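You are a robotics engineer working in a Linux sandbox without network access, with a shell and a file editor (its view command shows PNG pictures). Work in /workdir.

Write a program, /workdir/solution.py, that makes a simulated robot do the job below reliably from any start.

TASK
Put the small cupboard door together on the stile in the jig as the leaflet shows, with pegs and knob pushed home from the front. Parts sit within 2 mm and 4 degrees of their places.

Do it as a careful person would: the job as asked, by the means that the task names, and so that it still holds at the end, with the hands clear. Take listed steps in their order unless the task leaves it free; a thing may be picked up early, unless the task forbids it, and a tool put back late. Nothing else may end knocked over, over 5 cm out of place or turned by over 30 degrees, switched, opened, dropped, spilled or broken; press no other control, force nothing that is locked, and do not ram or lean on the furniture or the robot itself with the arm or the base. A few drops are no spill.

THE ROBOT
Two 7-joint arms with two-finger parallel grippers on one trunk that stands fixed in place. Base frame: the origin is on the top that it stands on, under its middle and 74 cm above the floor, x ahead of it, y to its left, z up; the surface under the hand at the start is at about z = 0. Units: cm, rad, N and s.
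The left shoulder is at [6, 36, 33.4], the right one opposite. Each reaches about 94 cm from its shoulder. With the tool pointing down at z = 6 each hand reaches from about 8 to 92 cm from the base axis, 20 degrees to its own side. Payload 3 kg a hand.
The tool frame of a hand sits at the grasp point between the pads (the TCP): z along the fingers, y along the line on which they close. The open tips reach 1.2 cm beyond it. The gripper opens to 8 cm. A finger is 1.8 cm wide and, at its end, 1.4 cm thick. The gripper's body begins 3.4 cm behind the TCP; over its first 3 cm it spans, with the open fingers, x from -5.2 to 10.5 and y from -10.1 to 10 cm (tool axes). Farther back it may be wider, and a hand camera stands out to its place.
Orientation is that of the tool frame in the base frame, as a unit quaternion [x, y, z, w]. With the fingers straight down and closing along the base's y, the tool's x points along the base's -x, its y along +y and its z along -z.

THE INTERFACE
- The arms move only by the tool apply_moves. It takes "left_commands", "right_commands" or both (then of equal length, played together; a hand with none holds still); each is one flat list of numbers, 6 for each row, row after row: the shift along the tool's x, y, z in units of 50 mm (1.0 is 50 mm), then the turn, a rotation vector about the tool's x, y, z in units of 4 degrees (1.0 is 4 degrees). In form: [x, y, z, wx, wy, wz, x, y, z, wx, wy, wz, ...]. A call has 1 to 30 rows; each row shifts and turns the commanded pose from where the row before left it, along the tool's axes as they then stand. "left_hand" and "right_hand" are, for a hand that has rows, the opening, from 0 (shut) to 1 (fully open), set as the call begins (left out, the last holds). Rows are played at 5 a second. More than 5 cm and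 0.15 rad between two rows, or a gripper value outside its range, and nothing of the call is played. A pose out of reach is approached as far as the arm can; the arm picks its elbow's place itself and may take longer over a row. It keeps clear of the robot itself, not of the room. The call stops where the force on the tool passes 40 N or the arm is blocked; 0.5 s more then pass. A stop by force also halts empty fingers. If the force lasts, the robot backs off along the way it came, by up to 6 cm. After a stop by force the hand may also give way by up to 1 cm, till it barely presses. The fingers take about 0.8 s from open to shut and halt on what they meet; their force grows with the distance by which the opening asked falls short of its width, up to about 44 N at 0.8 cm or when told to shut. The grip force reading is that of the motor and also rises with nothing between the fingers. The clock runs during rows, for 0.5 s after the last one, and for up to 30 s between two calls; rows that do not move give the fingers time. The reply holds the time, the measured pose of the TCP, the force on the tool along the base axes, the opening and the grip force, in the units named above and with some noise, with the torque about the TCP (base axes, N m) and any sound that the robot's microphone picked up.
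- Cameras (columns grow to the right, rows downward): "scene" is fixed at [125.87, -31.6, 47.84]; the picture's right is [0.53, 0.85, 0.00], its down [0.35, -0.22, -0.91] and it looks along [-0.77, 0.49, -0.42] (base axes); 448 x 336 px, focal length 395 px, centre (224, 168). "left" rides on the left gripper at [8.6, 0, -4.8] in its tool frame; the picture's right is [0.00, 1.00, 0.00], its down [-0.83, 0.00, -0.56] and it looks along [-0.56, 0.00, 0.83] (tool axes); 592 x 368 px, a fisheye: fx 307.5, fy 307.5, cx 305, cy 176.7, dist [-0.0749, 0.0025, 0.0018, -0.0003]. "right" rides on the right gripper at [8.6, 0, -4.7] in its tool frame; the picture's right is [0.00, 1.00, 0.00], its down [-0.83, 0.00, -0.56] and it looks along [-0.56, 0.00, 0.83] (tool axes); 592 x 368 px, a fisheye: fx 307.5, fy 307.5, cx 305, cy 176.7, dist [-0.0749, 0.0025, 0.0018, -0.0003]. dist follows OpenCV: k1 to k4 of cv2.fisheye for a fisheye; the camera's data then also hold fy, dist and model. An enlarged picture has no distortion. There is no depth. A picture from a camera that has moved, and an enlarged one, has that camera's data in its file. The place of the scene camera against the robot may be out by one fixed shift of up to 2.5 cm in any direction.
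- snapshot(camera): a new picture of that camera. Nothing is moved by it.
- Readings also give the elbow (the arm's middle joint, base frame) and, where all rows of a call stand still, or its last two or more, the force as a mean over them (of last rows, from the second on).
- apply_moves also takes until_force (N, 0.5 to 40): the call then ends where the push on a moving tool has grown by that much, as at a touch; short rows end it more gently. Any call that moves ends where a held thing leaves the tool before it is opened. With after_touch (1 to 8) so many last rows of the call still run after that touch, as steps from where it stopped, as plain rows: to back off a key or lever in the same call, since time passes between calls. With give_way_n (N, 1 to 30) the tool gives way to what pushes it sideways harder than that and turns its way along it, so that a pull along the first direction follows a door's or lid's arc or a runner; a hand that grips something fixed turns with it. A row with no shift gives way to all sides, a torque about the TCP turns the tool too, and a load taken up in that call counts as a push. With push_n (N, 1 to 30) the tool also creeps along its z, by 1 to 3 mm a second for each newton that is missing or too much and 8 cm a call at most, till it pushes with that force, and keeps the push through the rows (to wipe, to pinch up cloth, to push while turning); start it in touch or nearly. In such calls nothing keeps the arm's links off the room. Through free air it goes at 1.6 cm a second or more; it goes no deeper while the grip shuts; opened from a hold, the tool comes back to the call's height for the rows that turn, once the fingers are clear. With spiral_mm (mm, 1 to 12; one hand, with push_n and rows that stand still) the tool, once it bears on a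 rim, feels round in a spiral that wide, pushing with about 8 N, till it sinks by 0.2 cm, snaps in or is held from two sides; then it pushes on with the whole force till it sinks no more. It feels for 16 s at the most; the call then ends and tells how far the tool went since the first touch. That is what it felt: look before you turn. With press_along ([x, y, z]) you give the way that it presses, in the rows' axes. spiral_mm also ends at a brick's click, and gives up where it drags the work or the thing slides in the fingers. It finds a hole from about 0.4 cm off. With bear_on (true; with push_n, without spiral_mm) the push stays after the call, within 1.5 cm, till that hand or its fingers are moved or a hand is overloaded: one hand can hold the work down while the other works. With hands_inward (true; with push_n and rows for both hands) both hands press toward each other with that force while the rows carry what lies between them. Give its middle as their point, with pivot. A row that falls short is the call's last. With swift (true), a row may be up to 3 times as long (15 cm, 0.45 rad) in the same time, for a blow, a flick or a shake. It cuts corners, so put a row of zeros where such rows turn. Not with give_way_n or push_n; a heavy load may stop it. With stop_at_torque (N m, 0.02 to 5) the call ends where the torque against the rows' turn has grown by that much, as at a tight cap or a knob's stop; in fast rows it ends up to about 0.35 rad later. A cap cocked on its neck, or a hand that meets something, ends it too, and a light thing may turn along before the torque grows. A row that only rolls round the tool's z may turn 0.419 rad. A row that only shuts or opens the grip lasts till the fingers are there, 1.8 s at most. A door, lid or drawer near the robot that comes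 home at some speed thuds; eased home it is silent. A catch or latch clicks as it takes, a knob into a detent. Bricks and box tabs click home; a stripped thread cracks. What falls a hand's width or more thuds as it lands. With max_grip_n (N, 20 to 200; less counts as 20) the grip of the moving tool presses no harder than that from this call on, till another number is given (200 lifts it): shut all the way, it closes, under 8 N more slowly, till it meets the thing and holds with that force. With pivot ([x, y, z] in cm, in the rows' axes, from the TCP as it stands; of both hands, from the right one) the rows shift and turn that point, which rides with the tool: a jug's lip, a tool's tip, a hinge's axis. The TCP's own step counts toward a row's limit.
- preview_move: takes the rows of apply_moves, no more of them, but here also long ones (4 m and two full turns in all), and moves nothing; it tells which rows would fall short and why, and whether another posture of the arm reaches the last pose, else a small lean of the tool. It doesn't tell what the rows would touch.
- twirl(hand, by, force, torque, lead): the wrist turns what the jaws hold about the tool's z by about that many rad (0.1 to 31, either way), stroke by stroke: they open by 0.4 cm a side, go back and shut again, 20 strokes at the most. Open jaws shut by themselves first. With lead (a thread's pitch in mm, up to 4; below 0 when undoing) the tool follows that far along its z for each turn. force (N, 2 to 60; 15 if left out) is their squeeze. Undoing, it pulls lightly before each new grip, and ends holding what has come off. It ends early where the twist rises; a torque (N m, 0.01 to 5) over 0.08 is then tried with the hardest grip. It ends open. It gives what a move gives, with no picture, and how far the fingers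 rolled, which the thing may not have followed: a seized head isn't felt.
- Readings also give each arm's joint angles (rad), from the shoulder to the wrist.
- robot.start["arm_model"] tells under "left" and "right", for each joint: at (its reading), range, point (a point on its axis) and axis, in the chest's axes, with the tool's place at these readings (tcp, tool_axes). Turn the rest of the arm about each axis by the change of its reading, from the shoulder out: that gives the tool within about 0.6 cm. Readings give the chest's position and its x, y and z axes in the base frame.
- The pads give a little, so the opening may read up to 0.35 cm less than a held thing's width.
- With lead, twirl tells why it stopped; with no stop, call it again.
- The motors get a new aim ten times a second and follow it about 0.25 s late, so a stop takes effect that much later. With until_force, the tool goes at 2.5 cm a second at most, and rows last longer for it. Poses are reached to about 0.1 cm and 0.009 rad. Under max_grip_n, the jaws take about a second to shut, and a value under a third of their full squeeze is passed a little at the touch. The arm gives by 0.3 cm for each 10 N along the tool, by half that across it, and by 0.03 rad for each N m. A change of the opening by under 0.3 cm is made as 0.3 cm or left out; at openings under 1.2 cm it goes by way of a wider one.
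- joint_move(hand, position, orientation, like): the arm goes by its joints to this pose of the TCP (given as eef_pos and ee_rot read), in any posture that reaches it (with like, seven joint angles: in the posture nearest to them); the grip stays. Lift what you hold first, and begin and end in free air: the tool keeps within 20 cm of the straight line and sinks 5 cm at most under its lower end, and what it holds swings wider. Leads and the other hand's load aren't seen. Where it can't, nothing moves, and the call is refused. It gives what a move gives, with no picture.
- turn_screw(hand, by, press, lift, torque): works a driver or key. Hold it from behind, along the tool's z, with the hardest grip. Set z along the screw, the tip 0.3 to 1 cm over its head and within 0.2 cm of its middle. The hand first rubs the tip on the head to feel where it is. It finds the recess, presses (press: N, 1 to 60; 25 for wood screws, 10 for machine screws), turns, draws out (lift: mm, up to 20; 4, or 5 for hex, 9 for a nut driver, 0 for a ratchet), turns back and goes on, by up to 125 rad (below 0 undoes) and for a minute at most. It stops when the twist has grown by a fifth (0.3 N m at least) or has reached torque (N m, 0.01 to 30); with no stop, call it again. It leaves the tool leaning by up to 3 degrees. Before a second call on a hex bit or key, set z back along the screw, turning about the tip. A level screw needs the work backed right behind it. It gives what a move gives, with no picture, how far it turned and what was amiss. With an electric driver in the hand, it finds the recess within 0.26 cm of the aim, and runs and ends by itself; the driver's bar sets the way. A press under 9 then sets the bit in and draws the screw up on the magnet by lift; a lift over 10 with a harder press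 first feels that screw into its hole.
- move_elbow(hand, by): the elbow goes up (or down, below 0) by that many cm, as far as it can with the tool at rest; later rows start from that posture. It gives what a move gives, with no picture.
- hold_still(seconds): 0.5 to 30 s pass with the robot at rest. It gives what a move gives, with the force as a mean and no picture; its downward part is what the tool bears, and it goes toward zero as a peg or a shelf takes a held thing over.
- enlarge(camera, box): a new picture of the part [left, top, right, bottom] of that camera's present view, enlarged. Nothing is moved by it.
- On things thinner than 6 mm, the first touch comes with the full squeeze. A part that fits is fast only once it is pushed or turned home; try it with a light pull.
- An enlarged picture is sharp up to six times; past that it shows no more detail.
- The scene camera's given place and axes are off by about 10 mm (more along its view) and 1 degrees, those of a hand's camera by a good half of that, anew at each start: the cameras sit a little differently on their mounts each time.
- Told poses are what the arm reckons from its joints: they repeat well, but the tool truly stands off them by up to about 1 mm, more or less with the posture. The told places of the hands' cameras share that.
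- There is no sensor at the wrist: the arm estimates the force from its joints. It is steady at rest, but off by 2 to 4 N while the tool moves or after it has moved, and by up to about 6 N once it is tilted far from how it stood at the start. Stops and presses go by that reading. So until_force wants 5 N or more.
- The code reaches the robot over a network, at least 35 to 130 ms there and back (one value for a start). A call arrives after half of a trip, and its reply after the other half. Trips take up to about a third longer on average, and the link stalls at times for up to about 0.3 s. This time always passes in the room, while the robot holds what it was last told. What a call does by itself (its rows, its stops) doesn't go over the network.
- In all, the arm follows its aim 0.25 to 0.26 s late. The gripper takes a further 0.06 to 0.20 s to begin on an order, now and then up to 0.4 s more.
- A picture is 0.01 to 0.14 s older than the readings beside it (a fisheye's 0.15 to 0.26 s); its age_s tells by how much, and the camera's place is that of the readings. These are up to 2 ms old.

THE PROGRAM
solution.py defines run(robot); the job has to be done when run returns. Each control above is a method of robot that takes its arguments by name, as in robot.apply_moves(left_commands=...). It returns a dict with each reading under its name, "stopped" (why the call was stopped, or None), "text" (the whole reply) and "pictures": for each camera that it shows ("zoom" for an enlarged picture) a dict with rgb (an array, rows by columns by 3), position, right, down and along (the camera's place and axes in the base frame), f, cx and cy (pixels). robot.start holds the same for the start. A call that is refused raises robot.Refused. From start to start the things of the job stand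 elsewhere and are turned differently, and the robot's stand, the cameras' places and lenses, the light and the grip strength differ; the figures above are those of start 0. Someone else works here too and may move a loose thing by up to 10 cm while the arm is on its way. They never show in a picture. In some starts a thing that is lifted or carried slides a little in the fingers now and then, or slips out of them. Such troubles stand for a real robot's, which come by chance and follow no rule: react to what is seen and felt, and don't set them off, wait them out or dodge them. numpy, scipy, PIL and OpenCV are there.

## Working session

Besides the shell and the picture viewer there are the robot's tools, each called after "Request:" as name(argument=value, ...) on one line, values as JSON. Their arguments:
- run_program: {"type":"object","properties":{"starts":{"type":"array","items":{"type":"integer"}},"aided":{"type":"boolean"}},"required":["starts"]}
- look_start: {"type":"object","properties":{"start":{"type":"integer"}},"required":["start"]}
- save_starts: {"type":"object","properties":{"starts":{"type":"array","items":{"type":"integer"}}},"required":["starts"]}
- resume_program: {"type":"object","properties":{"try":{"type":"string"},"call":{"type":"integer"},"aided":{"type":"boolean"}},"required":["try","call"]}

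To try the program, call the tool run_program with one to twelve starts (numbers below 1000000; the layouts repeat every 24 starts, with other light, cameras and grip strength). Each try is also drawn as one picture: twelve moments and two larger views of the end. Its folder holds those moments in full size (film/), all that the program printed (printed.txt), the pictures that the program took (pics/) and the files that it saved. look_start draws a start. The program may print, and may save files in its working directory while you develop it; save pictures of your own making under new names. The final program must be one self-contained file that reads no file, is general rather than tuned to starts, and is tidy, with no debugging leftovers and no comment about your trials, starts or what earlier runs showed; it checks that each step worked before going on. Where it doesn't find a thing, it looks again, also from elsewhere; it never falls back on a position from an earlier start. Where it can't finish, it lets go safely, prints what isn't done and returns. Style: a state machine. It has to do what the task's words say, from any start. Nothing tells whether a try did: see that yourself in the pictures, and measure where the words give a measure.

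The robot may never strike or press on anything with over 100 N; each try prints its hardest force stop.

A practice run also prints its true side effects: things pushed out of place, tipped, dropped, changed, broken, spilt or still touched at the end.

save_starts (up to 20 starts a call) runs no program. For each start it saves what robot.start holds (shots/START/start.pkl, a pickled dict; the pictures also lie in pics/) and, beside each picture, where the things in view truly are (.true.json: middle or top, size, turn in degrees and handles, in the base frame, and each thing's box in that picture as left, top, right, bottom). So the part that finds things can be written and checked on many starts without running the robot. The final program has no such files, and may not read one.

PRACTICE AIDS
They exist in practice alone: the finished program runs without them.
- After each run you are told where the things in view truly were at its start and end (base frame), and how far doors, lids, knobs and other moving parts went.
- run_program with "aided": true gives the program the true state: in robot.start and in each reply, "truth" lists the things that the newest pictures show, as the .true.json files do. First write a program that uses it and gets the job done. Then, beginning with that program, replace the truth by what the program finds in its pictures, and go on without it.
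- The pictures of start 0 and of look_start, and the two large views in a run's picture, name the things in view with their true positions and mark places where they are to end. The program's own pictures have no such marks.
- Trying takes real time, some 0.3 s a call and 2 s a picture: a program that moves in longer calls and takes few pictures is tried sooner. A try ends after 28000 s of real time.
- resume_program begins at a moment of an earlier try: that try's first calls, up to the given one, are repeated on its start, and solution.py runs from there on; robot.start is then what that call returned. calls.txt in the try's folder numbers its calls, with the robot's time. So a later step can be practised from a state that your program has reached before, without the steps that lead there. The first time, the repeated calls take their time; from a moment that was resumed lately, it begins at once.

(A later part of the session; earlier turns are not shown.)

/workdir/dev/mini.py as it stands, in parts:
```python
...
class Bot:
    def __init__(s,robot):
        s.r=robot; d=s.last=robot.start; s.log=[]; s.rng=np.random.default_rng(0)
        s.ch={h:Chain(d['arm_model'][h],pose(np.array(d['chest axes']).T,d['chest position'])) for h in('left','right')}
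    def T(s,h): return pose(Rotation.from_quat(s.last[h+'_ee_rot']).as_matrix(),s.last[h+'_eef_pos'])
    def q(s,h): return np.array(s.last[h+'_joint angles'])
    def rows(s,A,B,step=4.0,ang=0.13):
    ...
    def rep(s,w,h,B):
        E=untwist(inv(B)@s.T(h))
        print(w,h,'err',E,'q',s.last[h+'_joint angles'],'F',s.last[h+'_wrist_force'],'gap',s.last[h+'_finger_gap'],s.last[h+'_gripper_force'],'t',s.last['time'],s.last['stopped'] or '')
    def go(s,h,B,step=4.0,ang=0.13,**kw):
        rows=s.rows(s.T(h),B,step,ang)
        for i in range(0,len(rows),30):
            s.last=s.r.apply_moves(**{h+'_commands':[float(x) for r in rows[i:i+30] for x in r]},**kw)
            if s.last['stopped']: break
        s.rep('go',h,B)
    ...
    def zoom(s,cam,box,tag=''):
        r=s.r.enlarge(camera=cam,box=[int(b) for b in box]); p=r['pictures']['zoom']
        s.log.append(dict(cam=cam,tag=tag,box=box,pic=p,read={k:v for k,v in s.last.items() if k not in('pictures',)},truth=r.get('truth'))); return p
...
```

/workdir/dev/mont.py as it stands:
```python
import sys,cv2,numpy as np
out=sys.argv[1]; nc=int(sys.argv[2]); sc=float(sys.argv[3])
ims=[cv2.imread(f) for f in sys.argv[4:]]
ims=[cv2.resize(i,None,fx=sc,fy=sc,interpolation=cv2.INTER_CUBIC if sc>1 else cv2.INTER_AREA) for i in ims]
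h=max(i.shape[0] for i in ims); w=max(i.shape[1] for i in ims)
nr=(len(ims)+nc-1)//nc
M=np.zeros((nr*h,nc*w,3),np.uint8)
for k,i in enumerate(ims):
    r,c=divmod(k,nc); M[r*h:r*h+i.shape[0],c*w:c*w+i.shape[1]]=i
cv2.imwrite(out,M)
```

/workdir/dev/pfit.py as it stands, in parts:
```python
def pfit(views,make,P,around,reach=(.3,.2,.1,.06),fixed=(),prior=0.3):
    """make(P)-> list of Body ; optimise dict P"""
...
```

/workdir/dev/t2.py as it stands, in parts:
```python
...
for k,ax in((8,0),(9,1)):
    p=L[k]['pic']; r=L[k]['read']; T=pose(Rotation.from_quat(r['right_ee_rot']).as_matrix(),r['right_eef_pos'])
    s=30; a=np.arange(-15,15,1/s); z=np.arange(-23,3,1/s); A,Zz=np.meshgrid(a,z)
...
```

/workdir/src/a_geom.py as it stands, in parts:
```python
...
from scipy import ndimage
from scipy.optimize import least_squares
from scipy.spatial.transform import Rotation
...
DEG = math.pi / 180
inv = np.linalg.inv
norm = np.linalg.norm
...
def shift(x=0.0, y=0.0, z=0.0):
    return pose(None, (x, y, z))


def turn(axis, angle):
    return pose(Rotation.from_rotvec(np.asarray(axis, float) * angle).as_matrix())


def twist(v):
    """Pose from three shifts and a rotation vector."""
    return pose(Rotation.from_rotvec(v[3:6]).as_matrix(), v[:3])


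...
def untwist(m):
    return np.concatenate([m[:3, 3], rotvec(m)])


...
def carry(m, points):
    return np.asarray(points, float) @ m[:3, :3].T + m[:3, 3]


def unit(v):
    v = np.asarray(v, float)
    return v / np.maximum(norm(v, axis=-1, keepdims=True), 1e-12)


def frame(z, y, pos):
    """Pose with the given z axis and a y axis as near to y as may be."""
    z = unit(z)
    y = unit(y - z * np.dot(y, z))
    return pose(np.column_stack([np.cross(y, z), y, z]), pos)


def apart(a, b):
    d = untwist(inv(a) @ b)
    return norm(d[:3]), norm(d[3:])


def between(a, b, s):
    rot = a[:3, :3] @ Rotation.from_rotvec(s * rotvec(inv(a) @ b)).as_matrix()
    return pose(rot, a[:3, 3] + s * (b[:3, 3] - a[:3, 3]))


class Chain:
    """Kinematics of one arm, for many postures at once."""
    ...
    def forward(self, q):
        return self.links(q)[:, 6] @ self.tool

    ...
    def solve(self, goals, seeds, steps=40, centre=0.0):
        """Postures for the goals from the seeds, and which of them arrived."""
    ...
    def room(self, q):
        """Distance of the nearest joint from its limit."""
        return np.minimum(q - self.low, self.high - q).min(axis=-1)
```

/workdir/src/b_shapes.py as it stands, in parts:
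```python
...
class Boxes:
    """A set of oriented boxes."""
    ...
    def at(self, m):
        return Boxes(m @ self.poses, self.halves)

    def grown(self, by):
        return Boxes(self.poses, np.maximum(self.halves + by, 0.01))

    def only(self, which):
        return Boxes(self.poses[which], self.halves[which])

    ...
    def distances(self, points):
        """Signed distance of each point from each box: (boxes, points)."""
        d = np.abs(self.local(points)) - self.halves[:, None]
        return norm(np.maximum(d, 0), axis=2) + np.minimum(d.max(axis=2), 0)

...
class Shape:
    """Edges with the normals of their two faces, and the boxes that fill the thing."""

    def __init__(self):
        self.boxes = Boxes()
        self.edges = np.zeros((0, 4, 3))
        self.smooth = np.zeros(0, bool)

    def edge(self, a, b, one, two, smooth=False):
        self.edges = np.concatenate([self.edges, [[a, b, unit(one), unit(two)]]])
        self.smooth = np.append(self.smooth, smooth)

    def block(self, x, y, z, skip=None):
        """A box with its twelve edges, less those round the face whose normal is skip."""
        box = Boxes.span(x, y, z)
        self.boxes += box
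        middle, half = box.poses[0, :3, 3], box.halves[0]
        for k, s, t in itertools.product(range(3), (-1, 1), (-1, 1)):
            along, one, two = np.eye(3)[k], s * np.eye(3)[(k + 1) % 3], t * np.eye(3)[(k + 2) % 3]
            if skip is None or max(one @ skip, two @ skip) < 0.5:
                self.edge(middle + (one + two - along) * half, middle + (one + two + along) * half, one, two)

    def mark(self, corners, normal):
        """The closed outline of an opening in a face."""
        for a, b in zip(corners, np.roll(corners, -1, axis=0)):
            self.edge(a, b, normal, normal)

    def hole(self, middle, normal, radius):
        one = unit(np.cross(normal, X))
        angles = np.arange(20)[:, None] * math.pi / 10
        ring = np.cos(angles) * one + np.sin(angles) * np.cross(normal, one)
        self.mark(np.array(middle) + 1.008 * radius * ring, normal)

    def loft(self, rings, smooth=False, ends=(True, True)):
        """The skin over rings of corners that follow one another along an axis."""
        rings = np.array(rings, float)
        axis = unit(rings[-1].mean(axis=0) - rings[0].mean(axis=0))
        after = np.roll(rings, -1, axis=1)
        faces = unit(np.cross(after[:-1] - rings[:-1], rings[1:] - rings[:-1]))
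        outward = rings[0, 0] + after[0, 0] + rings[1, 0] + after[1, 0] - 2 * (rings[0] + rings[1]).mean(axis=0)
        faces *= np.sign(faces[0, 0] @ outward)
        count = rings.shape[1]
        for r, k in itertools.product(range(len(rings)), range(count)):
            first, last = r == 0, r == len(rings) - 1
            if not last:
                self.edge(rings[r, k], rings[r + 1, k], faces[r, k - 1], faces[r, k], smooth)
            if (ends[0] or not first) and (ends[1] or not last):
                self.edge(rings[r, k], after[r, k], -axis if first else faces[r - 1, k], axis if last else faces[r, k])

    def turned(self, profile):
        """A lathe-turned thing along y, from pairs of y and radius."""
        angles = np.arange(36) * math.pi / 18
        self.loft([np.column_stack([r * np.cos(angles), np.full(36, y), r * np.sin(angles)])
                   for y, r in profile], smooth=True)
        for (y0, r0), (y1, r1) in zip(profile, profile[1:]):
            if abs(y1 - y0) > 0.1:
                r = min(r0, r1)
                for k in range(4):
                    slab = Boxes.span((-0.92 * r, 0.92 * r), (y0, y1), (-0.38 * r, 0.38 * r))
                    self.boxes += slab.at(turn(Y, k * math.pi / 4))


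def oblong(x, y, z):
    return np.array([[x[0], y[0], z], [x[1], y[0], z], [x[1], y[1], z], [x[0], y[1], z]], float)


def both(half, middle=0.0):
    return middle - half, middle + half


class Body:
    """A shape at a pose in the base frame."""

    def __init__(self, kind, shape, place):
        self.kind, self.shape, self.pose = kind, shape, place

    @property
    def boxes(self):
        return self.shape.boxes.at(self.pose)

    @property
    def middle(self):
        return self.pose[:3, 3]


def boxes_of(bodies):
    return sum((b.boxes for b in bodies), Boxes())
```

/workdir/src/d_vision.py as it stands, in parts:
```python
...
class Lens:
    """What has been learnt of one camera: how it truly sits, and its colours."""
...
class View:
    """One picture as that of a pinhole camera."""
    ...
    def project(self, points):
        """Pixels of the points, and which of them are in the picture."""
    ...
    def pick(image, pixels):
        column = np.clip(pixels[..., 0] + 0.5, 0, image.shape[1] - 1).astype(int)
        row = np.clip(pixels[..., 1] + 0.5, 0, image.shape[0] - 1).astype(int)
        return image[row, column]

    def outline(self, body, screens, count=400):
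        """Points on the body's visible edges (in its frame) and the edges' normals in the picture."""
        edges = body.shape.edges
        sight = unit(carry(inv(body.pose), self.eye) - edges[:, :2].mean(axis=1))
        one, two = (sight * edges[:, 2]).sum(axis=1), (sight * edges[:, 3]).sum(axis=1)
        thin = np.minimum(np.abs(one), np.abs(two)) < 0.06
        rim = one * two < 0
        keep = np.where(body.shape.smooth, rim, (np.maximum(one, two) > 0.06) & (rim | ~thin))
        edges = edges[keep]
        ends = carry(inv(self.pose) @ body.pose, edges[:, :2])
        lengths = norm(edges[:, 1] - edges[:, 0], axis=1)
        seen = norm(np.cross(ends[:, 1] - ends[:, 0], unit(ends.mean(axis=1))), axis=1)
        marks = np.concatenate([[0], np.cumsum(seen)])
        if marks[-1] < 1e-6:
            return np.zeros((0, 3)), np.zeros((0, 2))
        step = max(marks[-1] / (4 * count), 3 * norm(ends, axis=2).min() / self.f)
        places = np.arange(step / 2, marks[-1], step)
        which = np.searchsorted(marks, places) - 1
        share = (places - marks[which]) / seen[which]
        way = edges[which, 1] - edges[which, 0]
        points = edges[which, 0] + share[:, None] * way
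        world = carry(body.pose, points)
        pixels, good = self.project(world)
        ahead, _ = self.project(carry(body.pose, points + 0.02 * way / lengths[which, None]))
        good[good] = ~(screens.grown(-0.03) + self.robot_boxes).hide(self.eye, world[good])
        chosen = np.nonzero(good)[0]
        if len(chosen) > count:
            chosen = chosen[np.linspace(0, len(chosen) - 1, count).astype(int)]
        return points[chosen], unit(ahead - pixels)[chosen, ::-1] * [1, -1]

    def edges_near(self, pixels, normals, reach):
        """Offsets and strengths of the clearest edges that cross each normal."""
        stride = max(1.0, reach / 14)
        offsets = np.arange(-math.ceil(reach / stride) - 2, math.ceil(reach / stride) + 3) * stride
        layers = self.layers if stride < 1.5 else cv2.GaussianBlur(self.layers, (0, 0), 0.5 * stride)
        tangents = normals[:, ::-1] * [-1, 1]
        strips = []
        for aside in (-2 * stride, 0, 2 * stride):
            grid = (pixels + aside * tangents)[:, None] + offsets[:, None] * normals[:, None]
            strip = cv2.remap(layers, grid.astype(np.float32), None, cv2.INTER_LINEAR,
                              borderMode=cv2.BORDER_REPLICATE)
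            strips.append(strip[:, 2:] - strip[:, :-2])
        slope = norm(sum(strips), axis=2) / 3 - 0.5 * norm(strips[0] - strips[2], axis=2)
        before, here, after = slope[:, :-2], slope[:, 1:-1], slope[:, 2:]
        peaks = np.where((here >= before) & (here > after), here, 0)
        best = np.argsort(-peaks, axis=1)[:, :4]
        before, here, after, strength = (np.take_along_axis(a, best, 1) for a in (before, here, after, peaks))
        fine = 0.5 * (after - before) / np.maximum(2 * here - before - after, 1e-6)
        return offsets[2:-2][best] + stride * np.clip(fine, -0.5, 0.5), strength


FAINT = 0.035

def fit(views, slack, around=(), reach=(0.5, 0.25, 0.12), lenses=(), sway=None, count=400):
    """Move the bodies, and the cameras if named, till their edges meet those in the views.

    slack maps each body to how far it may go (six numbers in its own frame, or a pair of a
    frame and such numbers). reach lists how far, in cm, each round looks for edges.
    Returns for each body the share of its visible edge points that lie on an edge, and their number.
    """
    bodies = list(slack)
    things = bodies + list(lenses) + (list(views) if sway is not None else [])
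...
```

View /workdir/dev/m.png

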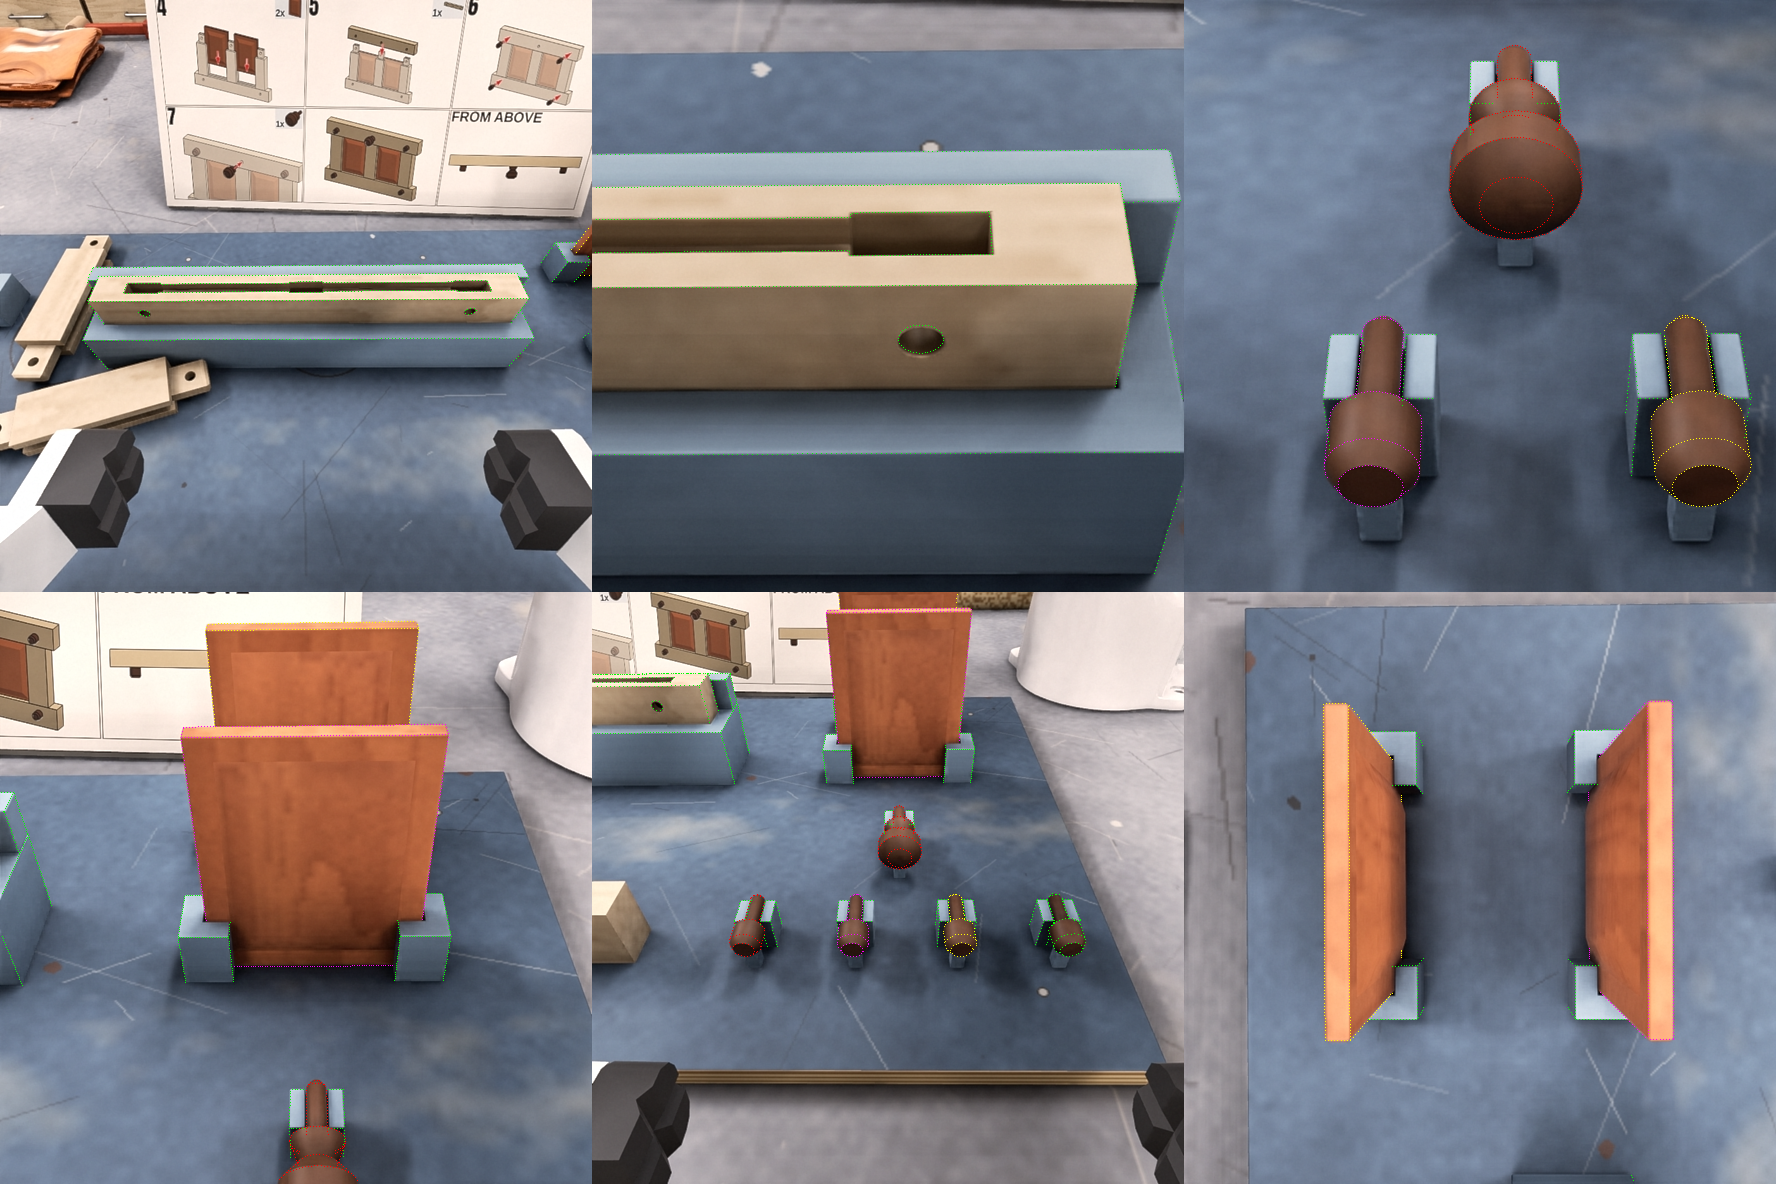

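```bash
cd /workdir; df -h . | tail -1
cat > src/c_models.py <<'E'


# ----------------------------------------------------------------------------
# The things of the job. Board frame: x along the stiles, y from the door's
# front to its back, z up from the table.
# ----------------------------------------------------------------------------
DECK = 1.4                                   # top of the board
HINGE_AT = shift(0, 5, 6)                    # the hinge stile in the board frame
JOINTS = (-10.0, 0.0, 10.0)                  # mortises along a stile
SOCKETS = [(-25.0, y) for y in (-10.0, -1.0, 8.0)]
SOCKET_TOP = 4.0
PANEL_RACKS = [(25.0, 4.0), (25.0, 11.5)]
PEG_CRADLES = [(x, -11.5) for x in (18.5, 23.0, 27.5, 32.0)]
KNOB_CRADLE = (25.0, -4.5)
CRADLE_TOP = 3.2
SHANK = 1.9


def stile_shape(holes, foot=-1.6):
    """Mortises toward +z."""
    s = Shape()
    s.block(both(13), both(1), (foot, 1.6), tone=1)
    side = [(-11.03, 0.425), (-8.97, 0.425), (-8.97, 0.33), (-1.03, 0.33), (-1.03, 0.425)]
    side += [(-x, y) for x, y in side[::-1]]
    s.mark([(x, y, 1.6) for x, y in side] + [(x, -y, 1.6) for x, y in side[::-1]], Z)
    for x, face in itertools.product(holes, (-1, 1)):
        s.hole((x, face, 0.4), face * Y, 0.33)
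    return s


def rail_shape():
    """Length along z, width along x. An end rail has its one groove toward +x."""
    s = Shape()
    s.block(both(1.6), both(1), both(4.5), tone=1)
    for end in (-1, 1):
        s.boxes += Boxes.span(both(1), both(0.4), (4.4 * end, 6.9 * end))
        s.loft([oblong(both(1), both(0.4), 4.5 * end), oblong(both(1), both(0.4), 6.7 * end),
                oblong(both(0.88), both(0.28), 6.9 * end)], ends=(False, True), tone=1)
        for face in (-1, 1):
            s.hole((0, 0.4 * face, 5.7 * end), face * Y, 0.33)
    return s


def panel_shape():
    """Height along z, width along x, a raised field on both faces."""
    s = Shape()
    s.block(both(3.92), both(0.29), both(5.05), tone=1)
    s.boxes += Boxes.span(both(2.3), both(0.65), both(3.4))
    return s


def pin_shape(head):
    """The shank along +y from the shoulder at the origin."""
    s = Shape()
    s.turned(head + [(0, 0.31), (SHANK - 0.2, 0.31), (SHANK, 0.17)])
    return s


def board_shape():
    s = Shape()
    s.boxes += Boxes.span(both(35), both(17), (0, DECK))
    for a, b in zip(oblong(both(35), both(17), DECK), np.roll(oblong(both(35), both(17), DECK), -1, axis=0)):
        s.edge(a, b, Z, Z, warm=np.cross(b - a, Z))
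    s.block(both(14), (2.8, 7.2), (DECK, 5.2), skip=-Z)
    s.block(both(14), (6.03, 7.2), (5.2, 7.2), skip=-Z)
    for x, y in SOCKETS:
        s.block(both(2.2, x), both(1.5, y), (DECK, SOCKET_TOP), skip=-Z)
        s.mark(oblong(both(1.05, x), both(0.45, y), SOCKET_TOP), Z)
    for (x, y), side in itertools.product(PANEL_RACKS, (-1, 1)):
        s.block((x + 3.03 * side, x + 4.83 * side), both(1.1, y), (DECK, 3.9), skip=-Z)
    for (x, y), side in itertools.product(PEG_CRADLES + [KNOB_CRADLE], (-1, 1)):
        s.block((x + 0.33 * side, x + 0.8 * side), (y + 0.4, y + 1.7), (DECK, CRADLE_TOP), skip=-Z)
    for x, y in PEG_CRADLES:
        s.boxes += Boxes.span(both(0.25, x), (y - 0.9, y - 0.3), (DECK, 2.55))
    s.boxes += Boxes.span(both(0.25, KNOB_CRADLE[0]), both(0.3, KNOB_CRADLE[1] - 1.65), (DECK, 2.1))
    return s


def leaflet_shape():
    """The sheet rises from its front edge, at the origin, toward +y."""
    s = Shape()
    s.block(both(21), (0, 0.3), (0, 30.5), tone=0)
    s.place(turn(X, -30 * DEG))
    s.boxes += Boxes.span(both(21), (1, 19.3), (0, 0.5))
    return s


BOARD, LEAFLET = board_shape(), leaflet_shape()
HINGE_STILE, KNOB_STILE = stile_shape(JOINTS[::2], foot=-0.8), stile_shape(JOINTS)
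RAIL, PANEL = rail_shape(), panel_shape()
PEG = pin_shape([(-1.2, 0.44), (-0.92, 0.65), (0, 0.65)])
KNOB = pin_shape([(-2.4, 0.6), (-2.0, 1.1), (-1.3, 1.1), (-0.7, 0.55), (-0.2, 0.8), (0, 0.8)])

# The hand in its tool frame: body, flange, wrist knob, counter box, camera and its stalk.
HAND = (Boxes.span(both(2.1), (-10.2, 10.2), (-11, -3.4)) + Boxes.span(both(3.1), both(6), (-11.5, -7))
        + Boxes.span(both(4.2), both(4.2), (-17, -11.3)) + Boxes.span((-5.2, -2), both(1.8), (-8.5, -4.5))
        + Boxes.span((0, 9), both(2.4), (-16, -11.5)).at(turn(Z, 225 * DEG))
        + Boxes.span(both(1.6), both(1.6), both(1.4)).at(shift(9.6, 0, -7) @ turn(Y, -34 * DEG))
        + Boxes.span((2, 9), both(0.6), (-10, -7)))
CAMERA_MOUNT = frame(np.array([-0.562, 0, 0.827]), np.array([-0.827, 0, -0.562]), (8.6, 0, -4.75))


def fingers(gap):
    boxes = Boxes()
    for side in (-1, 1):
        boxes += Boxes.span(both(0.9), (side * gap / 2, side * (gap / 2 + 1.4)), (-1.0, 1.2))
        boxes += Boxes.span(both(1.0), (side * (gap / 2 + 0.6), side * (gap / 2 + 2.0)), (-1.9, -0.9))
        boxes += Boxes.span(both(1.1), (side * (gap / 2 + 1.1), side * (gap / 2 + 2.65)), (-3.5, -1.9))
    return boxes
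E
python3 - <<'E'
import re
p='/workdir/src/b_shapes.py'; s=open(p).read()
s=s.replace('''    """Edges with the normals of their two faces, and the boxes that fill the thing."""
''','''    """The boxes that fill a thing, and its edges.

    An edge is its two ends, the normals of its two faces and, where the thing stands out
    by its colour, the way toward the warmer side.
    """
''')
s=s.replace("np.zeros((0, 4, 3))","np.zeros((0, 5, 3))")
s=s.replace('''    def edge(self, a, b, one, two, smooth=False):
        self.edges = np.concatenate([self.edges, [[a, b, unit(one), unit(two)]]])
        self.smooth = np.append(self.smooth, smooth)

    def block(self, x, y, z, skip=None):''','''    def edge(self, a, b, one, two, smooth=False, warm=(0, 0, 0)):
        self.edges = np.concatenate([self.edges, [[a, b, unit(one), unit(two), unit(warm)]]])
        self.smooth = np.append(self.smooth, smooth)

    def place(self, m):
        self.boxes = self.boxes.at(m)
        self.edges = self.edges @ m[:3, :3].T
        self.edges[:, :2] += m[:3, 3]

    def block(self, x, y, z, skip=None, tone=0):''')
s=s.replace('''                self.edge(middle + (one + two - along) * half, middle + (one + two + along) * half, one, two)''','''                self.edge(middle + (one + two - along) * half, middle + (one + two + along) * half,
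                          one, two, warm=-tone * (one + two))''')
s=s.replace("def loft(self, rings, smooth=False, ends=(True, True)):","def loft(self, rings, smooth=False, ends=(True, True), tone=0):")
s=s.replace('''                self.edge(rings[r, k], rings[r + 1, k], faces[r, k - 1], faces[r, k], smooth)''','''                one, two = faces[r, k - 1], faces[r, k]
                self.edge(rings[r, k], rings[r + 1, k], one, two, smooth, -tone * (one + two))''')
s=s.replace('''                self.edge(rings[r, k], after[r, k], -axis if first else faces[r - 1, k], axis if last else faces[r, k])''','''                one, two = -axis if first else faces[r - 1, k], axis if last else faces[r, k]
                self.edge(rings[r, k], after[r, k], one, two, warm=-tone * (one + two))''')
s=s.replace("for y, r in profile], smooth=True)","for y, r in profile], smooth=True, tone=1)")
s=s.replace('''class Body:
    """A shape at a pose in the base frame."""

    def __init__(self, kind, shape, place):
        self.kind, self.shape, self.pose = kind, shape, place
''','''class Body:
    """A shape at a pose in the base frame, or riding on another body."""

    def __init__(self, kind, shape, place, base=None):
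        self.kind, self.shape, self.base, self.place = kind, shape, base, place

    @property
    def pose(self):
        return self.place if self.base is None else self.base.pose @ self.place

    @pose.setter
    def pose(self, m):
        self.place = m if self.base is None else inv(self.base.pose) @ m

    def ride(self, base):
        m = self.pose
        self.base = base
        self.pose = m

    def lineage(self):
        return [self] + (self.base.lineage() if self.base else [])
''')
open(p,'w').write(s)

p='/workdir/src/d_vision.py'; s=open(p).read()
s=s.replace('''    def outline(self, body, screens, count=400):
        """Points on the body's visible edges (in its frame) and the edges' normals in the picture."""''','''    def outline(self, body, screens, count=400, by_colour=False):
        """Points on the body's visible edges (in its frame) and the edges' normals in the picture.

        by_colour takes only the outline against the ground, with the normals toward the warmer side.
        """''')
s=s.replace('''        edges = edges[keep]
''','''        if by_colour:
            keep &= edges[:, 4].any(axis=1) & (rim | (one == two))
        edges = edges[keep]
''')
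s=s.replace('''        return points[chosen], unit(ahead - pixels)[chosen, ::-1] * [1, -1]

    def edges_near(self, pixels, normals, reach):''','''        normals = unit(ahead - pixels)[:, ::-1] * [1, -1]
        if by_colour:
            aside, _ = self.project(carry(body.pose, points + 0.02 * edges[which, 4]))
            normals *= np.sign(((aside - pixels) * normals).sum(axis=1))[:, None]
        return points[chosen], normals[chosen]

    def edges_near(self, pixels, normals, reach, by_colour=False):''')
s=s.replace('''        slope = norm(sum(strips), axis=2) / 3 - 0.5 * norm(strips[0] - strips[2], axis=2)
''','''        if by_colour:
            slope = 0.6 * np.min([strip[..., 1] for strip in strips], axis=0)
        else:
            slope = norm(sum(strips), axis=2) / 3 - 0.5 * norm(strips[0] - strips[2], axis=2)
''')
i=s.index('def fit(')
s=s[:i]+'''def fit(views, slack, around=(), rough=(), reach=(0.3, 0.15, 0.08), lenses=(), sway=None, count=300):
    """Move the bodies, and the cameras if named, till their edges meet those in the views.

    slack maps each body to how far it may go: six numbers in its own frame, a pair of a frame
    and such numbers, or None for one that only goes along with its base. rough and reach list
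    how far, in cm, each round looks: first for steps in colour, then for any edge.
    Returns for each body the share of its visible edge points that lie on an edge, and their number.
    """
    bodies = list(slack)
    free = [b for b in bodies if slack[b] is not None]
    things = free + list(lenses) + (list(views) if sway is not None else [])
    fields = ["place" if t in free else "fix" if t in lenses else "sway" for t in things]
    column = {thing: 6 * k for k, thing in enumerate(things)}
    state, origin, pivot, widths = np.zeros(6 * len(things)), {}, {}, []
    for thing, field in zip(things, fields):
        given = slack[thing] if field == "place" else thing.slack if field == "fix" else sway
        pivot[thing] = inv(thing.pose) @ given[0] if len(given) == 2 else np.eye(4)
        origin[thing] = thing.place if field == "place" else np.eye(4)
        widths.append(np.maximum(given[1] if len(given) == 2 else given, 1e-5))
        if field != "place":
            state[column[thing]:column[thing] + 6] = untwist(getattr(thing, field))
    stiffness = 1 / np.concatenate(widths + [np.zeros(0)]) ** 2

    tally = {}
    for span, by_colour in [(r, True) for r in rough] + [(r, False) for r in reach]:
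        screens = boxes_of(bodies + [b for b in around if b not in slack])
        groups = []
        for view, body in itertools.product(views, bodies):
            points, normals = view.outline(body, screens, count, by_colour)
            if len(points) >= 4:
                world = carry(body.pose, points)
                pixels, _ = view.project(world)
                width = max(3.0, span * view.f / np.median(norm(world - view.eye, axis=1)))
                offsets, strength = view.edges_near(pixels, normals, width, by_colour)
                aims = (pixels * normals).sum(axis=1)[:, None] + offsets
                groups.append((view, body, points, normals, aims, strength, width))
        for share in (0.7, 0.5, 0.3, 0.2) if things else (0.2,):
            square, pull = np.diag(stiffness), -stiffness * state
            tally = {body: np.zeros(2) for body in bodies}
            for view, body, points, normals, aims, strength, width in groups:
                p = carry(inv(view.pose) @ body.pose, points)
                pixels = view.centre + view.f * p[:, :2] / p[:, 2:]
                misses = aims - (pixels * normals).sum(axis=1)[:, None]
                scale = max(0.9, share * width)
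                belief = np.clip(strength / 0.12, 0, 1) * (strength > FAINT) / (1 + (misses / scale) ** 2) ** 2
                miss = np.take_along_axis(misses, belief.argmax(axis=1)[:, None], 1)[:, 0]
                weight = belief.max(axis=1) / max(1.0, 0.5 * scale) ** 2 * min(1.0, 120 / len(points))
                near = max(1.3, 0.03 * view.f / np.median(p[:, 2]))
                tally[body] += ((np.abs(misses) < near) & (strength > FAINT)).any(axis=1).sum(), len(points)
                grad = np.column_stack([normals, -(normals * p[:, :2]).sum(axis=1) / p[:, 2]]) * view.f / p[:, 2:]
                blocks = [(column[c], -np.hstack([grad, np.cross(p, grad)])) for c in (view.lens, view) if c in column]
                for mover in body.lineage():
                    if mover in column:
                        into = inv(mover.pose @ pivot[mover]) @ view.pose
                        turned = grad @ into[:3, :3].T
                        blocks.append((column[mover], np.hstack([turned, np.cross(carry(into, p), turned)])))
                for i, a in blocks:
                    pull[i:i + 6] += a.T @ (weight * miss)
                    for j, b in blocks:
                        square[i:i + 6, j:j + 6] += a.T @ (weight[:, None] * b)
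            state += np.linalg.solve(square, pull)
            for thing, field in zip(things, fields):
                step = twist(state[column[thing]:column[thing] + 6])
                setattr(thing, field, origin[thing] @ pivot[thing] @ step @ inv(pivot[thing]))
    return {body: (float(hits / max(total, 1)), int(total)) for body, (hits, total) in tally.items()}
'''
open(p,'w').write(s)
E
cat > src/e_robot.py <<'E'


# ----------------------------------------------------------------------------
# The arms: clearance, paths, moves and pictures
# ----------------------------------------------------------------------------
class Trouble(Exception):
    """A step did not work."""


class Arm(Body):
    """One arm. As a body it is its tool frame, on which a held part rides."""

    def __init__(self, name, model, chest):
        super().__init__(name, None, np.eye(4))
        self.name, self.chain = name, Chain(model, chest)
        self.lens = Lens([0.6, 0.6, 1.0, 0.012, 0.012, 0.012])
        self.q, self.gap, self.force, self.load = self.chain.at, 8.0, np.zeros(3), None
        shoulder, _, upper, elbow, wrist, _, flange = self.chain.points
        bend, side, back = self.chain.axes[3], self.chain.axes[5], -self.chain.tool[:3, 2]
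        fore = self.chain.axes[4] * np.sign(self.chain.axes[4] @ (wrist - elbow))
        balls = [(1, shoulder + s * (upper - shoulder), 6.3) for s in (0.45, 0.7, 0.95)]
        balls += [(2, elbow + s * bend, 5.8) for s in (-6, 0, 6)]
        balls += [(4, wrist - s * fore + t * side, r) for s, t, r in
                  ((35, 0, 5.8), (29, 0, 5.8), (23, 0, 5.6), (18, 5, 4.6), (12, 8, 4), (6, 9, 4), (0, 8, 5.2))]
        balls += [(5, wrist + s * side, 5.2) for s in (-1, 3)]
        balls += [(5, flange + s * back, 4.8) for s in (7.5, 11, 14.5)]
        self.ball_links, self.ball_points, self.ball_radii = (np.array(c) for c in zip(*balls))
        self.column = Boxes.span(both(8, shoulder[0]), both(8, shoulder[1]), (0, shoulder[2] + 6))
        self.column += Boxes.span((shoulder[0] - 16, shoulder[0] + 9), both(10, shoulder[1]), (0, 14))

    def balls(self, links):
        m = links[:, self.ball_links]
        return np.einsum("nkab,kb->nka", m[..., :3, :3], self.ball_points) + m[..., :3, 3]

    def limbs(self, q=None, swell=0.9):
        """Boxes round the links."""
        links = self.chain.links(self.q if q is None else q)
        poses = links[0, self.ball_links].copy()
        poses[:, :3, 3] = self.balls(links)[0]
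        return Boxes(poses, swell * self.ball_radii[:, None] * np.ones(3))

    @property
    def boxes(self):
        return (HAND + fingers(self.gap)).at(self.pose) + self.limbs()


class Rig:
    """The robot, and the bodies that it has to keep clear of."""

    def __init__(self, robot):
        self.robot, self.rng = robot, np.random.default_rng(1)
        start = robot.start
        chest = pose(np.array(start["chest axes"]).T, start["chest position"])
        self.arms = self.left, self.right = [Arm(n, start["arm_model"][n], chest) for n in ("left", "right")]
        self.scene_lens = Lens([1.5, 1.5, 2.5, 0.02, 0.02, 0.02])
        self.scene = start["pictures"]["scene"]
        self.room = (Boxes.span((-40, 140), both(120), (-20, 0)) + Boxes.span((-20, 8), both(8), (0, 110))
                     + self.left.column + self.right.column)
        self.bodies = []
        self.read(start)

    def other(self, arm):
        return self.right if arm is self.left else self.left

    def read(self, reply):
        for arm in self.arms:
            if arm.name + "_eef_pos" in reply:
                arm.pose = pose(Rotation.from_quat(reply[arm.name + "_ee_rot"]).as_matrix(),
                                reply[arm.name + "_eef_pos"])
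                arm.q = np.array(reply[arm.name + "_joint angles"])
                arm.gap = reply[arm.name + "_finger_gap"]
                arm.force = np.array(reply[arm.name + "_wrist_force"])
        return reply

    # -- clearance -----------------------------------------------------------
    def obstacles(self, arm, ignore=(), alone=False):
        bodies = [b for b in self.bodies if b not in ignore and arm not in b.lineage()]
        return self.room + boxes_of(bodies) + (Boxes() if alone else self.other(arm).boxes.grown(1.0))

    def shell(self, arm, gap=None):
        """The hand with what it holds, in the tool frame."""
        boxes = HAND + fingers(arm.gap if gap is None else gap)
        return boxes + arm.load.shape.boxes.at(arm.load.place) if arm.load else boxes

    def clearance(self, arm, q, shell, obstacles):
        """How far hand and links stay from the obstacles in each posture; links count as 1.5 cm thicker."""
        links = arm.chain.links(q)
        tools, balls = links[:, 6] @ arm.chain.tool, arm.balls(links)
        gaps = obstacles.distances(balls[:, 2:].reshape(-1, 3)).min(axis=0).reshape(len(links), -1)
        gaps = (gaps - arm.ball_radii[2:]).min(axis=1) - 1.5
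        own = np.einsum("nba,nkb->nka", tools[:, :3, :3], balls[:, :11] - tools[:, None, :3, 3])
        own = shell.distances(own.reshape(-1, 3)).min(axis=0).reshape(len(links), -1) - arm.ball_radii[:11]
        return np.minimum(np.minimum(gaps, own.min(axis=1) - 0.5), shell.gaps(tools, obstacles))

    def postures(self, arm, goals, tries=8):
        """Postures for each goal, (goals, tries, 7), and how awkward each is (inf where it falls short)."""
        goals = np.reshape(goals, (-1, 4, 4))
        chain = arm.chain
        seeds = np.tile(chain.at, (len(goals), tries, 1))
        way = goals[:, :3, 3] - 15 * goals[:, :3, 2] - chain.points[0]
        seeds[..., 0] = chain.axes[0, 2] * np.arctan2(way[:, 1], way[:, 0])[:, None]
        seeds[..., 1:6] = 0.5, 0, 1.8, 0, 1.2
        seeds[..., 6] = np.resize([0.8, -2.4, -0.8], tries)
        seeds[:, 4:, :6] += self.rng.normal(size=seeds[:, 4:, :6].shape) * [0.3, 0.2, 0.4, 0.2, 1.0, 0.4]
        seeds[:, 3] = arm.q
        q, ok = chain.solve(np.repeat(goals, tries, axis=0), seeds, 36, 0.08)
        cost = (4 * np.maximum(0.45 - chain.room(q), 0) + 0.8 * np.abs(q[:, 2]) + 0.2 * np.abs(q[:, 4])
                + 3 * np.maximum(0.85 - q[:, 3], 0) + 2 * np.maximum(0.35 - q[:, 5], 0))
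        ok &= (chain.room(q) > 0.12) & (q[:, 3] > 0.6)
        return q.reshape(len(goals), tries, 7), np.where(ok, cost, np.inf).reshape(len(goals), tries)

    def reachable(self, arm, goals, shell, obstacles, margin, tries=8):
        """For each goal the best posture that is clear, and its awkwardness."""
        q, cost = self.postures(arm, goals, tries)
        ok = np.isfinite(cost)
        if ok.any():
            cost[ok] = np.where(self.clearance(arm, q[ok], shell, obstacles) > margin, cost[ok], np.inf)
        best = (cost + 0.1 * norm(q - arm.q, axis=2)).argmin(axis=1)
        rows = np.arange(len(q))
        return q[rows, best], cost[rows, best]

    # -- moves ---------------------------------------------------------------
    def leg_is_clear(self, arm, a, b, shell, obstacles, margins):
        share = np.linspace(0, 1, 4 + int(np.abs(b - a) @ [30, 30, 20, 20, 10, 10, 5]))
        q = a + share[:, None] * (b - a)
        path = arm.chain.forward(q)[:, :3, 3]
        way = unit(path[-1] - path[0])
        along = np.clip((path - path[0]) @ way, 0, norm(path[-1] - path[0]))
        if (norm(path - path[0] - along[:, None] * way, axis=1).max() > 17
                or path[:, 2].min() < min(path[0, 2], path[-1, 2]) - 4):
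            return False
        need = np.minimum(2.0, np.minimum(margins[0] + 0.15 * norm(path - path[0], axis=1),
                                          margins[1] + 0.15 * norm(path - path[-1], axis=1)))
        return all((self.clearance(arm, q[part], shell, obstacles) > need[part]).all()
                   for part in (slice(2, None, 5), slice(None)))

    def route(self, arm, goal, barred):
        """Postures that lead to the goal posture in clear joint moves."""
        shell, obstacles = self.shell(arm), self.obstacles(arm)
        nodes = np.array([arm.q, goal])
        for count in (0, 20, 60):
            if count:
                ends = arm.chain.forward(nodes[:2])
                shares = np.concatenate([[0, 0, 1, 1, 0.5, 0.5], self.rng.uniform(0, 1, count)])
                seeds = arm.q + shares[:, None] * (goal - arm.q)
                aims = arm.chain.forward(seeds)
                aims[:, :3, 3] = ends[0, :3, 3] + shares[:, None] * (ends[1, :3, 3] - ends[0, :3, 3])
                aims[:6, 2, 3] += 6, 16, 6, 16, 8, 20
                aims[6:, :3, 3] += self.rng.normal(size=(count, 3)) * [7, 7, 0]
                aims[6:, 2, 3] = self.rng.uniform(22, 48, count)
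                extra = arm.chain.solve(aims, seeds, 12)[0]
                extra = extra[(self.clearance(arm, extra, shell, obstacles) > 1.5) & (arm.chain.room(extra) > 0.1)]
                nodes = np.vstack([nodes, extra])
            margins = np.minimum(2.0, self.clearance(arm, nodes, shell, obstacles) - 0.25)
            costs = norm(nodes[:, None] - nodes[None], axis=2) + 1.0
            for a, b in barred:
                costs[np.ix_(norm(nodes - a, axis=1) < 0.1, norm(nodes - b, axis=1) < 0.1)] = np.inf
            clear = set()
            for _ in range(60):
                _, before = dijkstra(costs, indices=0, return_predecessors=True)
                if before[1] < 0:
                    break
                path = [1]
                while path[0]:
                    path.insert(0, before[path[0]])
                for a, b in zip(path, path[1:]):
                    if (a, b) not in clear and not self.leg_is_clear(arm, nodes[a], nodes[b], shell, obstacles,
                                                                     margins[[a, b]]):
                        costs[a, b] = np.inf
                        break
                    clear.add((a, b))
                else:
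                    return nodes[path[1:]]
        raise Trouble(f"no clear way for the {arm.name} arm")

    def travel(self, arm, goal):
        """Go through free air to the goal posture."""
        barred = []
        for _ in range(5):
            for q in self.route(arm, goal, barred):
                aim = arm.chain.forward(q)[0]
                try:
                    reply = self.read(self.robot.joint_move(
                        hand=arm.name, position=aim[:3, 3].tolist(), like=q.tolist(),
                        orientation=Rotation.from_matrix(aim[:3, :3]).as_quat().tolist()))
                except self.robot.Refused:
                    barred.append((arm.q, q))
                    break
                if reply["stopped"] or apart(arm.pose, aim)[0] > 1:
                    raise Trouble(f"the {arm.name} arm was stopped on its way: {reply['stopped']}")
            else:
                return
        raise Trouble(f"the {arm.name} arm refuses every way")

    def go(self, arm, goal, margin=0.5):
        q, cost = self.reachable(arm, goal, self.shell(arm), self.obstacles(arm), margin, 24)
        if not np.isfinite(cost[0]):
            raise Trouble(f"out of the {arm.name} arm's reach")
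        self.travel(arm, q[0])

    def play(self, arm, rows, **options):
        """Play rows of shifts (cm) and turns (rad); the reply is that of the last call made."""
        rows = np.reshape(rows, (-1, 6)) / ([5.0] * 3 + [4 * DEG] * 3)
        for first in range(0, len(rows), 30):
            options[arm.name + "_commands"] = rows[first:first + 30].ravel().tolist()
            reply = self.read(self.robot.apply_moves(**options))
            if reply["stopped"]:
                break
        return reply

    @staticmethod
    def rows(start, goal, step):
        far, angle = apart(start, goal)
        count = max(1, math.ceil(far / step), math.ceil(angle / min(0.1, 0.08 * step)))
        marks = [between(start, goal, k / count) for k in range(count + 1)]
        return [untwist(inv(a) @ b) for a, b in zip(marks, marks[1:])]

    def glide(self, arm, goal, step=1.5, **options):
        """Move the tool on a straight line, by so many cm a row. Tells whether nothing stopped it."""
        return not self.play(arm, self.rows(arm.pose, goal, step), **options)["stopped"]

    def settle(self, arm, goal, step=1.5, within=0.025):
        """Glide through free air, then take up what is left of the error."""
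        for _ in range(4):
            if not self.glide(arm, goal, step):
                raise Trouble(f"the {arm.name} hand met something")
            far, angle = apart(arm.pose, goal)
            if far < within and angle < within / 6:
                break
        if far > 0.4 or angle > 0.04:
            raise Trouble(f"the {arm.name} hand falls short")

    def jaws(self, arm, gap, **options):
        self.play(arm, np.zeros((1, 6)), **{arm.name + "_hand": float(np.clip(gap / 8, 0, 1))}, **options)

    # -- pictures ------------------------------------------------------------
    def view_of(self, picture, arm):
        own = Boxes() if arm is None else (HAND.only([0]) + fingers(arm.gap)).at(arm.pose)
        others = boxes_of([a for a in self.arms if a is not arm])
        return View(picture, arm.lens if arm else self.scene_lens, own.grown(0.12) + others)

    def picture(self, arm, points):
        """An enlarged picture of the points by the arm's camera, or by the scene camera for None."""
        data = self.robot.start["pictures"][arm.name if arm else "scene"]
        if arm:
            p = carry(inv(arm.pose @ CAMERA_MOUNT @ arm.lens.fix), points)
            angle = np.arctan2(norm(p[:, :2], axis=1), p[:, 2])
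            spread = angle * (1 + data["dist"][0] * np.minimum(angle, 1.2) ** 2)
            pixels = unit(p[:, :2]) * spread[:, None] * data["f"] + [data["cx"], data["cy"]]
        else:
            pixels = View(data, self.scene_lens).project(points)[0]
        size = np.array(data["rgb"].shape[1::-1])
        low, high = np.clip(pixels.min(axis=0), 0, size), np.clip(pixels.max(axis=0), 0, size)
        half = np.clip((high - low) / 2, size / 12, 215)
        middle = np.clip((low + high) / 2, half, size - half)
        box = np.concatenate([np.maximum(middle - half, 0), np.minimum(middle + half, size)])
        reply = self.robot.enlarge(camera=arm.name if arm else "scene", box=box.round().astype(int).tolist())
        return self.view_of(reply["pictures"]["zoom"], arm)

    def viewpoint(self, arm, target, eyes, penalties=None):
        """A clear posture from which the arm's camera, at one of the eyes, looks at the target."""
        goals, costs = [], []
        for k, eye in enumerate(eyes):
            aim = frame(target - eye, np.cross(target - eye, [0.6, 0.8, 0.01]), eye)
            for roll in np.arange(8) * math.pi / 4:
                goals.append(aim @ turn(Z, roll) @ turn(X, -0.12) @ inv(CAMERA_MOUNT))
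                costs.append(0 if penalties is None else penalties[k])
        goals, costs = np.array(goals), np.array(costs, float)
        shell, obstacles = self.shell(arm), self.obstacles(arm)
        keep = (goals[:, 2, 2] < 0.2) & (shell.gaps(goals, obstacles) > 2)
        if not keep.any():
            return None, np.inf
        q, cost = self.reachable(arm, goals[keep], shell, obstacles, 1.5, 5)
        cost += costs[keep] + 0.35 * norm(q - arm.q, axis=1)
        return q[cost.argmin()], cost.min()
E
sed -i 's/^from scipy.optimize import least_squares/from scipy.optimize import least_squares\nfrom scipy.sparse.csgraph import dijkstra/' src/a_geom.py
cat > dev/t6.py <<'E'
exec(open('/workdir/dev/lib.py').read())
import json
for i in range(24):
    d=pickle.load(open(f'shots/{i}/start.pkl','rb'))
    T=json.load(open(f'shots/{i}/pics/000_scene.true.json'))['things']
    b=[t for t in T if t['name']=='door board'][0]; B=shift(*b['centre'][:2],0)@turn(Z,135*DEG)
    row=[]
    for c in ('scene','right','left'):
        v=View(d['pictures'][c],Lens([1]*6))
        for name,pts in (('blue',[(x,y,1.4) for x in range(-8,20,2) for y in(-6,-4,-2)]),('table',[(x,y,0) for x in(-40,-39) for y in range(-10,16,2)]),('wood',[(x,-11,z) for x in range(-10,10) for z in(2.5,3,3.5)]),('cherry',[(x,4,z) for x in(24,25,26) for z in(6,7,8)])):
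            px,ok=v.project(carry(B,pts))
            if ok.sum()>3 and c!='left': row.append('%s %5.2f %5.2f %3d'%(name[0],np.median(v.pick(v.warmth,px)[ok]),np.median(v.pick(v.redness,px)[ok]),np.median(v.pick(v.light,px)[ok])))
        row.append('|')
    print(i,*row)
E
python3 dev/t6.py
```

```text
/dev/vda        252G  1.5G   80G   2% /
0 b -0.28 -0.14 157 t -0.09 -0.02 153 w  0.08  0.04 213 c -0.29 -0.14 134 | b -0.32 -0.17 156 t -0.08 -0.03 179 w  0.10  0.02 225 | |
1 b -0.25 -0.13 153 t -0.03 -0.01 175 w  0.15  0.06 120 c  0.84  0.48  90 | b -0.22 -0.11 141 t  0.02  0.03 174 w  0.15  0.06 214 | |
2 b -0.31 -0.15 110 w  0.13  0.06 180 c  0.83  0.49  80 | b -0.33 -0.16 129 t -0.08 -0.02 160 w  0.21  0.08 100 | |
3 b -0.21 -0.12 143 t  0.03  0.02 165 w  0.33  0.11 147 c  0.37  0.27 112 | b -0.22 -0.12 134 t  0.03  0.03 164 w  0.26  0.10 139 | |
4 b  0.12  0.05 177 w  0.48  0.20 122 c  1.06  0.58  96 | b -0.15 -0.07 120 t  0.10  0.06 139 w  0.25  0.11 167 | |
5 b -0.29 -0.16 109 w -0.00 -0.02  83 c -0.05 -0.03 143 | t -0.10 -0.06 160 w  0.09  0.01 223 | |
6 b -0.21 -0.12 121 t  0.02  0.00 134 w  0.16  0.05 178 c  0.71  0.44  81 | b -0.27 -0.14 124 t -0.01  0.00 159 w  0.13  0.04 209 | |
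7 b -0.11 -0.06 149 w -0.03 -0.02  71 c  0.08  0.05 162 | b -0.18 -0.11 125 t  0.06  0.03 141 w  0.18  0.05 211 | |
8 b  0.00 -0.00 137 t  0.04  0.04 118 w  0.23  0.10  78 c  0.95  0.54  62 | b -0.17 -0.09 118 t  0.07  0.05 122 w  0.22  0.09 177 | |
9 b -0.18 -0.10 151 t  0.03  0.02 175 w -0.17 -0.09 107 c  0.01  0.01 181 | b -0.25 -0.16 133 t  0.02 -0.00 167 w  0.14  0.03 211 | |
10 b -0.22 -0.12 129 t  0.02  0.02 148 w  0.37  0.14 117 c  0.92  0.51  84 | b -0.32 -0.19 111 t -0.07 -0.04 164 w  0.10  0.02 214 | |
11 b -0.32 -0.17 144 t -0.07 -0.02 176 w  0.04  0.01 230 c  0.61  0.39  96 | b -0.35 -0.19 135 t -0.08 -0.04 174 w  0.19  0.06 122 | |
12 b -0.22 -0.13 141 t  0.01  0.01 129 w  0.14  0.04 215 c  0.82  0.47  90 | b -0.25 -0.14 142 t -0.01 -0.00 137 w  0.29  0.10 104 | |
13 b -0.09 -0.06 147 t  0.12  0.06 157 w  0.20  0.07 228 c  1.01  0.57  81 | b -0.22 -0.12 123 t  0.02  0.02 147 w  0.13  0.04 199 | |
14 b -0.22 -0.12 150 t -0.01  0.01 166 w  0.14  0.05 222 c  0.79  0.46 105 | t -0.05 -0.02 170 w  0.09  0.02 230 | |
15 b  0.14  0.03 155 t  0.02  0.00 154 w  0.35  0.13 101 c  0.94  0.54  70 | b -0.26 -0.15 133 t -0.01 -0.01 156 w  0.27  0.09 129 | |
16 b -0.32 -0.19 142 t -0.13 -0.08 144 w  0.18  0.03 124 c -0.06  0.00  93 | b -0.32 -0.17 122 t -0.06 -0.03 139 w  0.12  0.04 207 | |
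17 b -0.22 -0.14 114 t -0.01 -0.02 111 w  0.11  0.02 177 c  0.84  0.44  85 | b -0.20 -0.12 134 t  0.04  0.02 153 w  0.30  0.10 124 | |
18 b -0.22 -0.12 130 t -0.07 -0.03 142 w  0.28  0.09 104 c  0.80  0.44  90 | b -0.22 -0.11 141 t  0.02  0.02 161 w  0.17  0.07 226 | |
19 b -0.32 -0.17 152 w  0.08  0.03 212 c -0.03 -0.01 181 | t -0.19 -0.10 146 w  0.00 -0.03 194 | |
20 b -0.24 -0.11 166 t -0.13 -0.06 197 w  0.18  0.08 124 c  0.74  0.44 104 | b -0.41 -0.19 133 t -0.12 -0.03 179 w  0.11  0.05 134 | |
21 b  0.27  0.10 128 t -0.04 -0.01 195 w -0.32 -0.16 116 c  0.49  0.37  68 | b -0.32 -0.16 159 t -0.04 -0.00 203 w  0.07  0.01 243 | |
22 b -0.18 -0.11 122 t  0.06  0.02 140 w -0.02 -0.03 156 c  0.17  0.11 181 | t  0.03 -0.01 186 w  0.11  0.01 243 | |
23 b -0.17 -0.07 155 t  0.03  0.03 179 w  0.03  0.03  90 c  0.65  0.43 111 | b -0.28 -0.16 132 t -0.03 -0.02 161 w  0.26  0.08 108 | |
```

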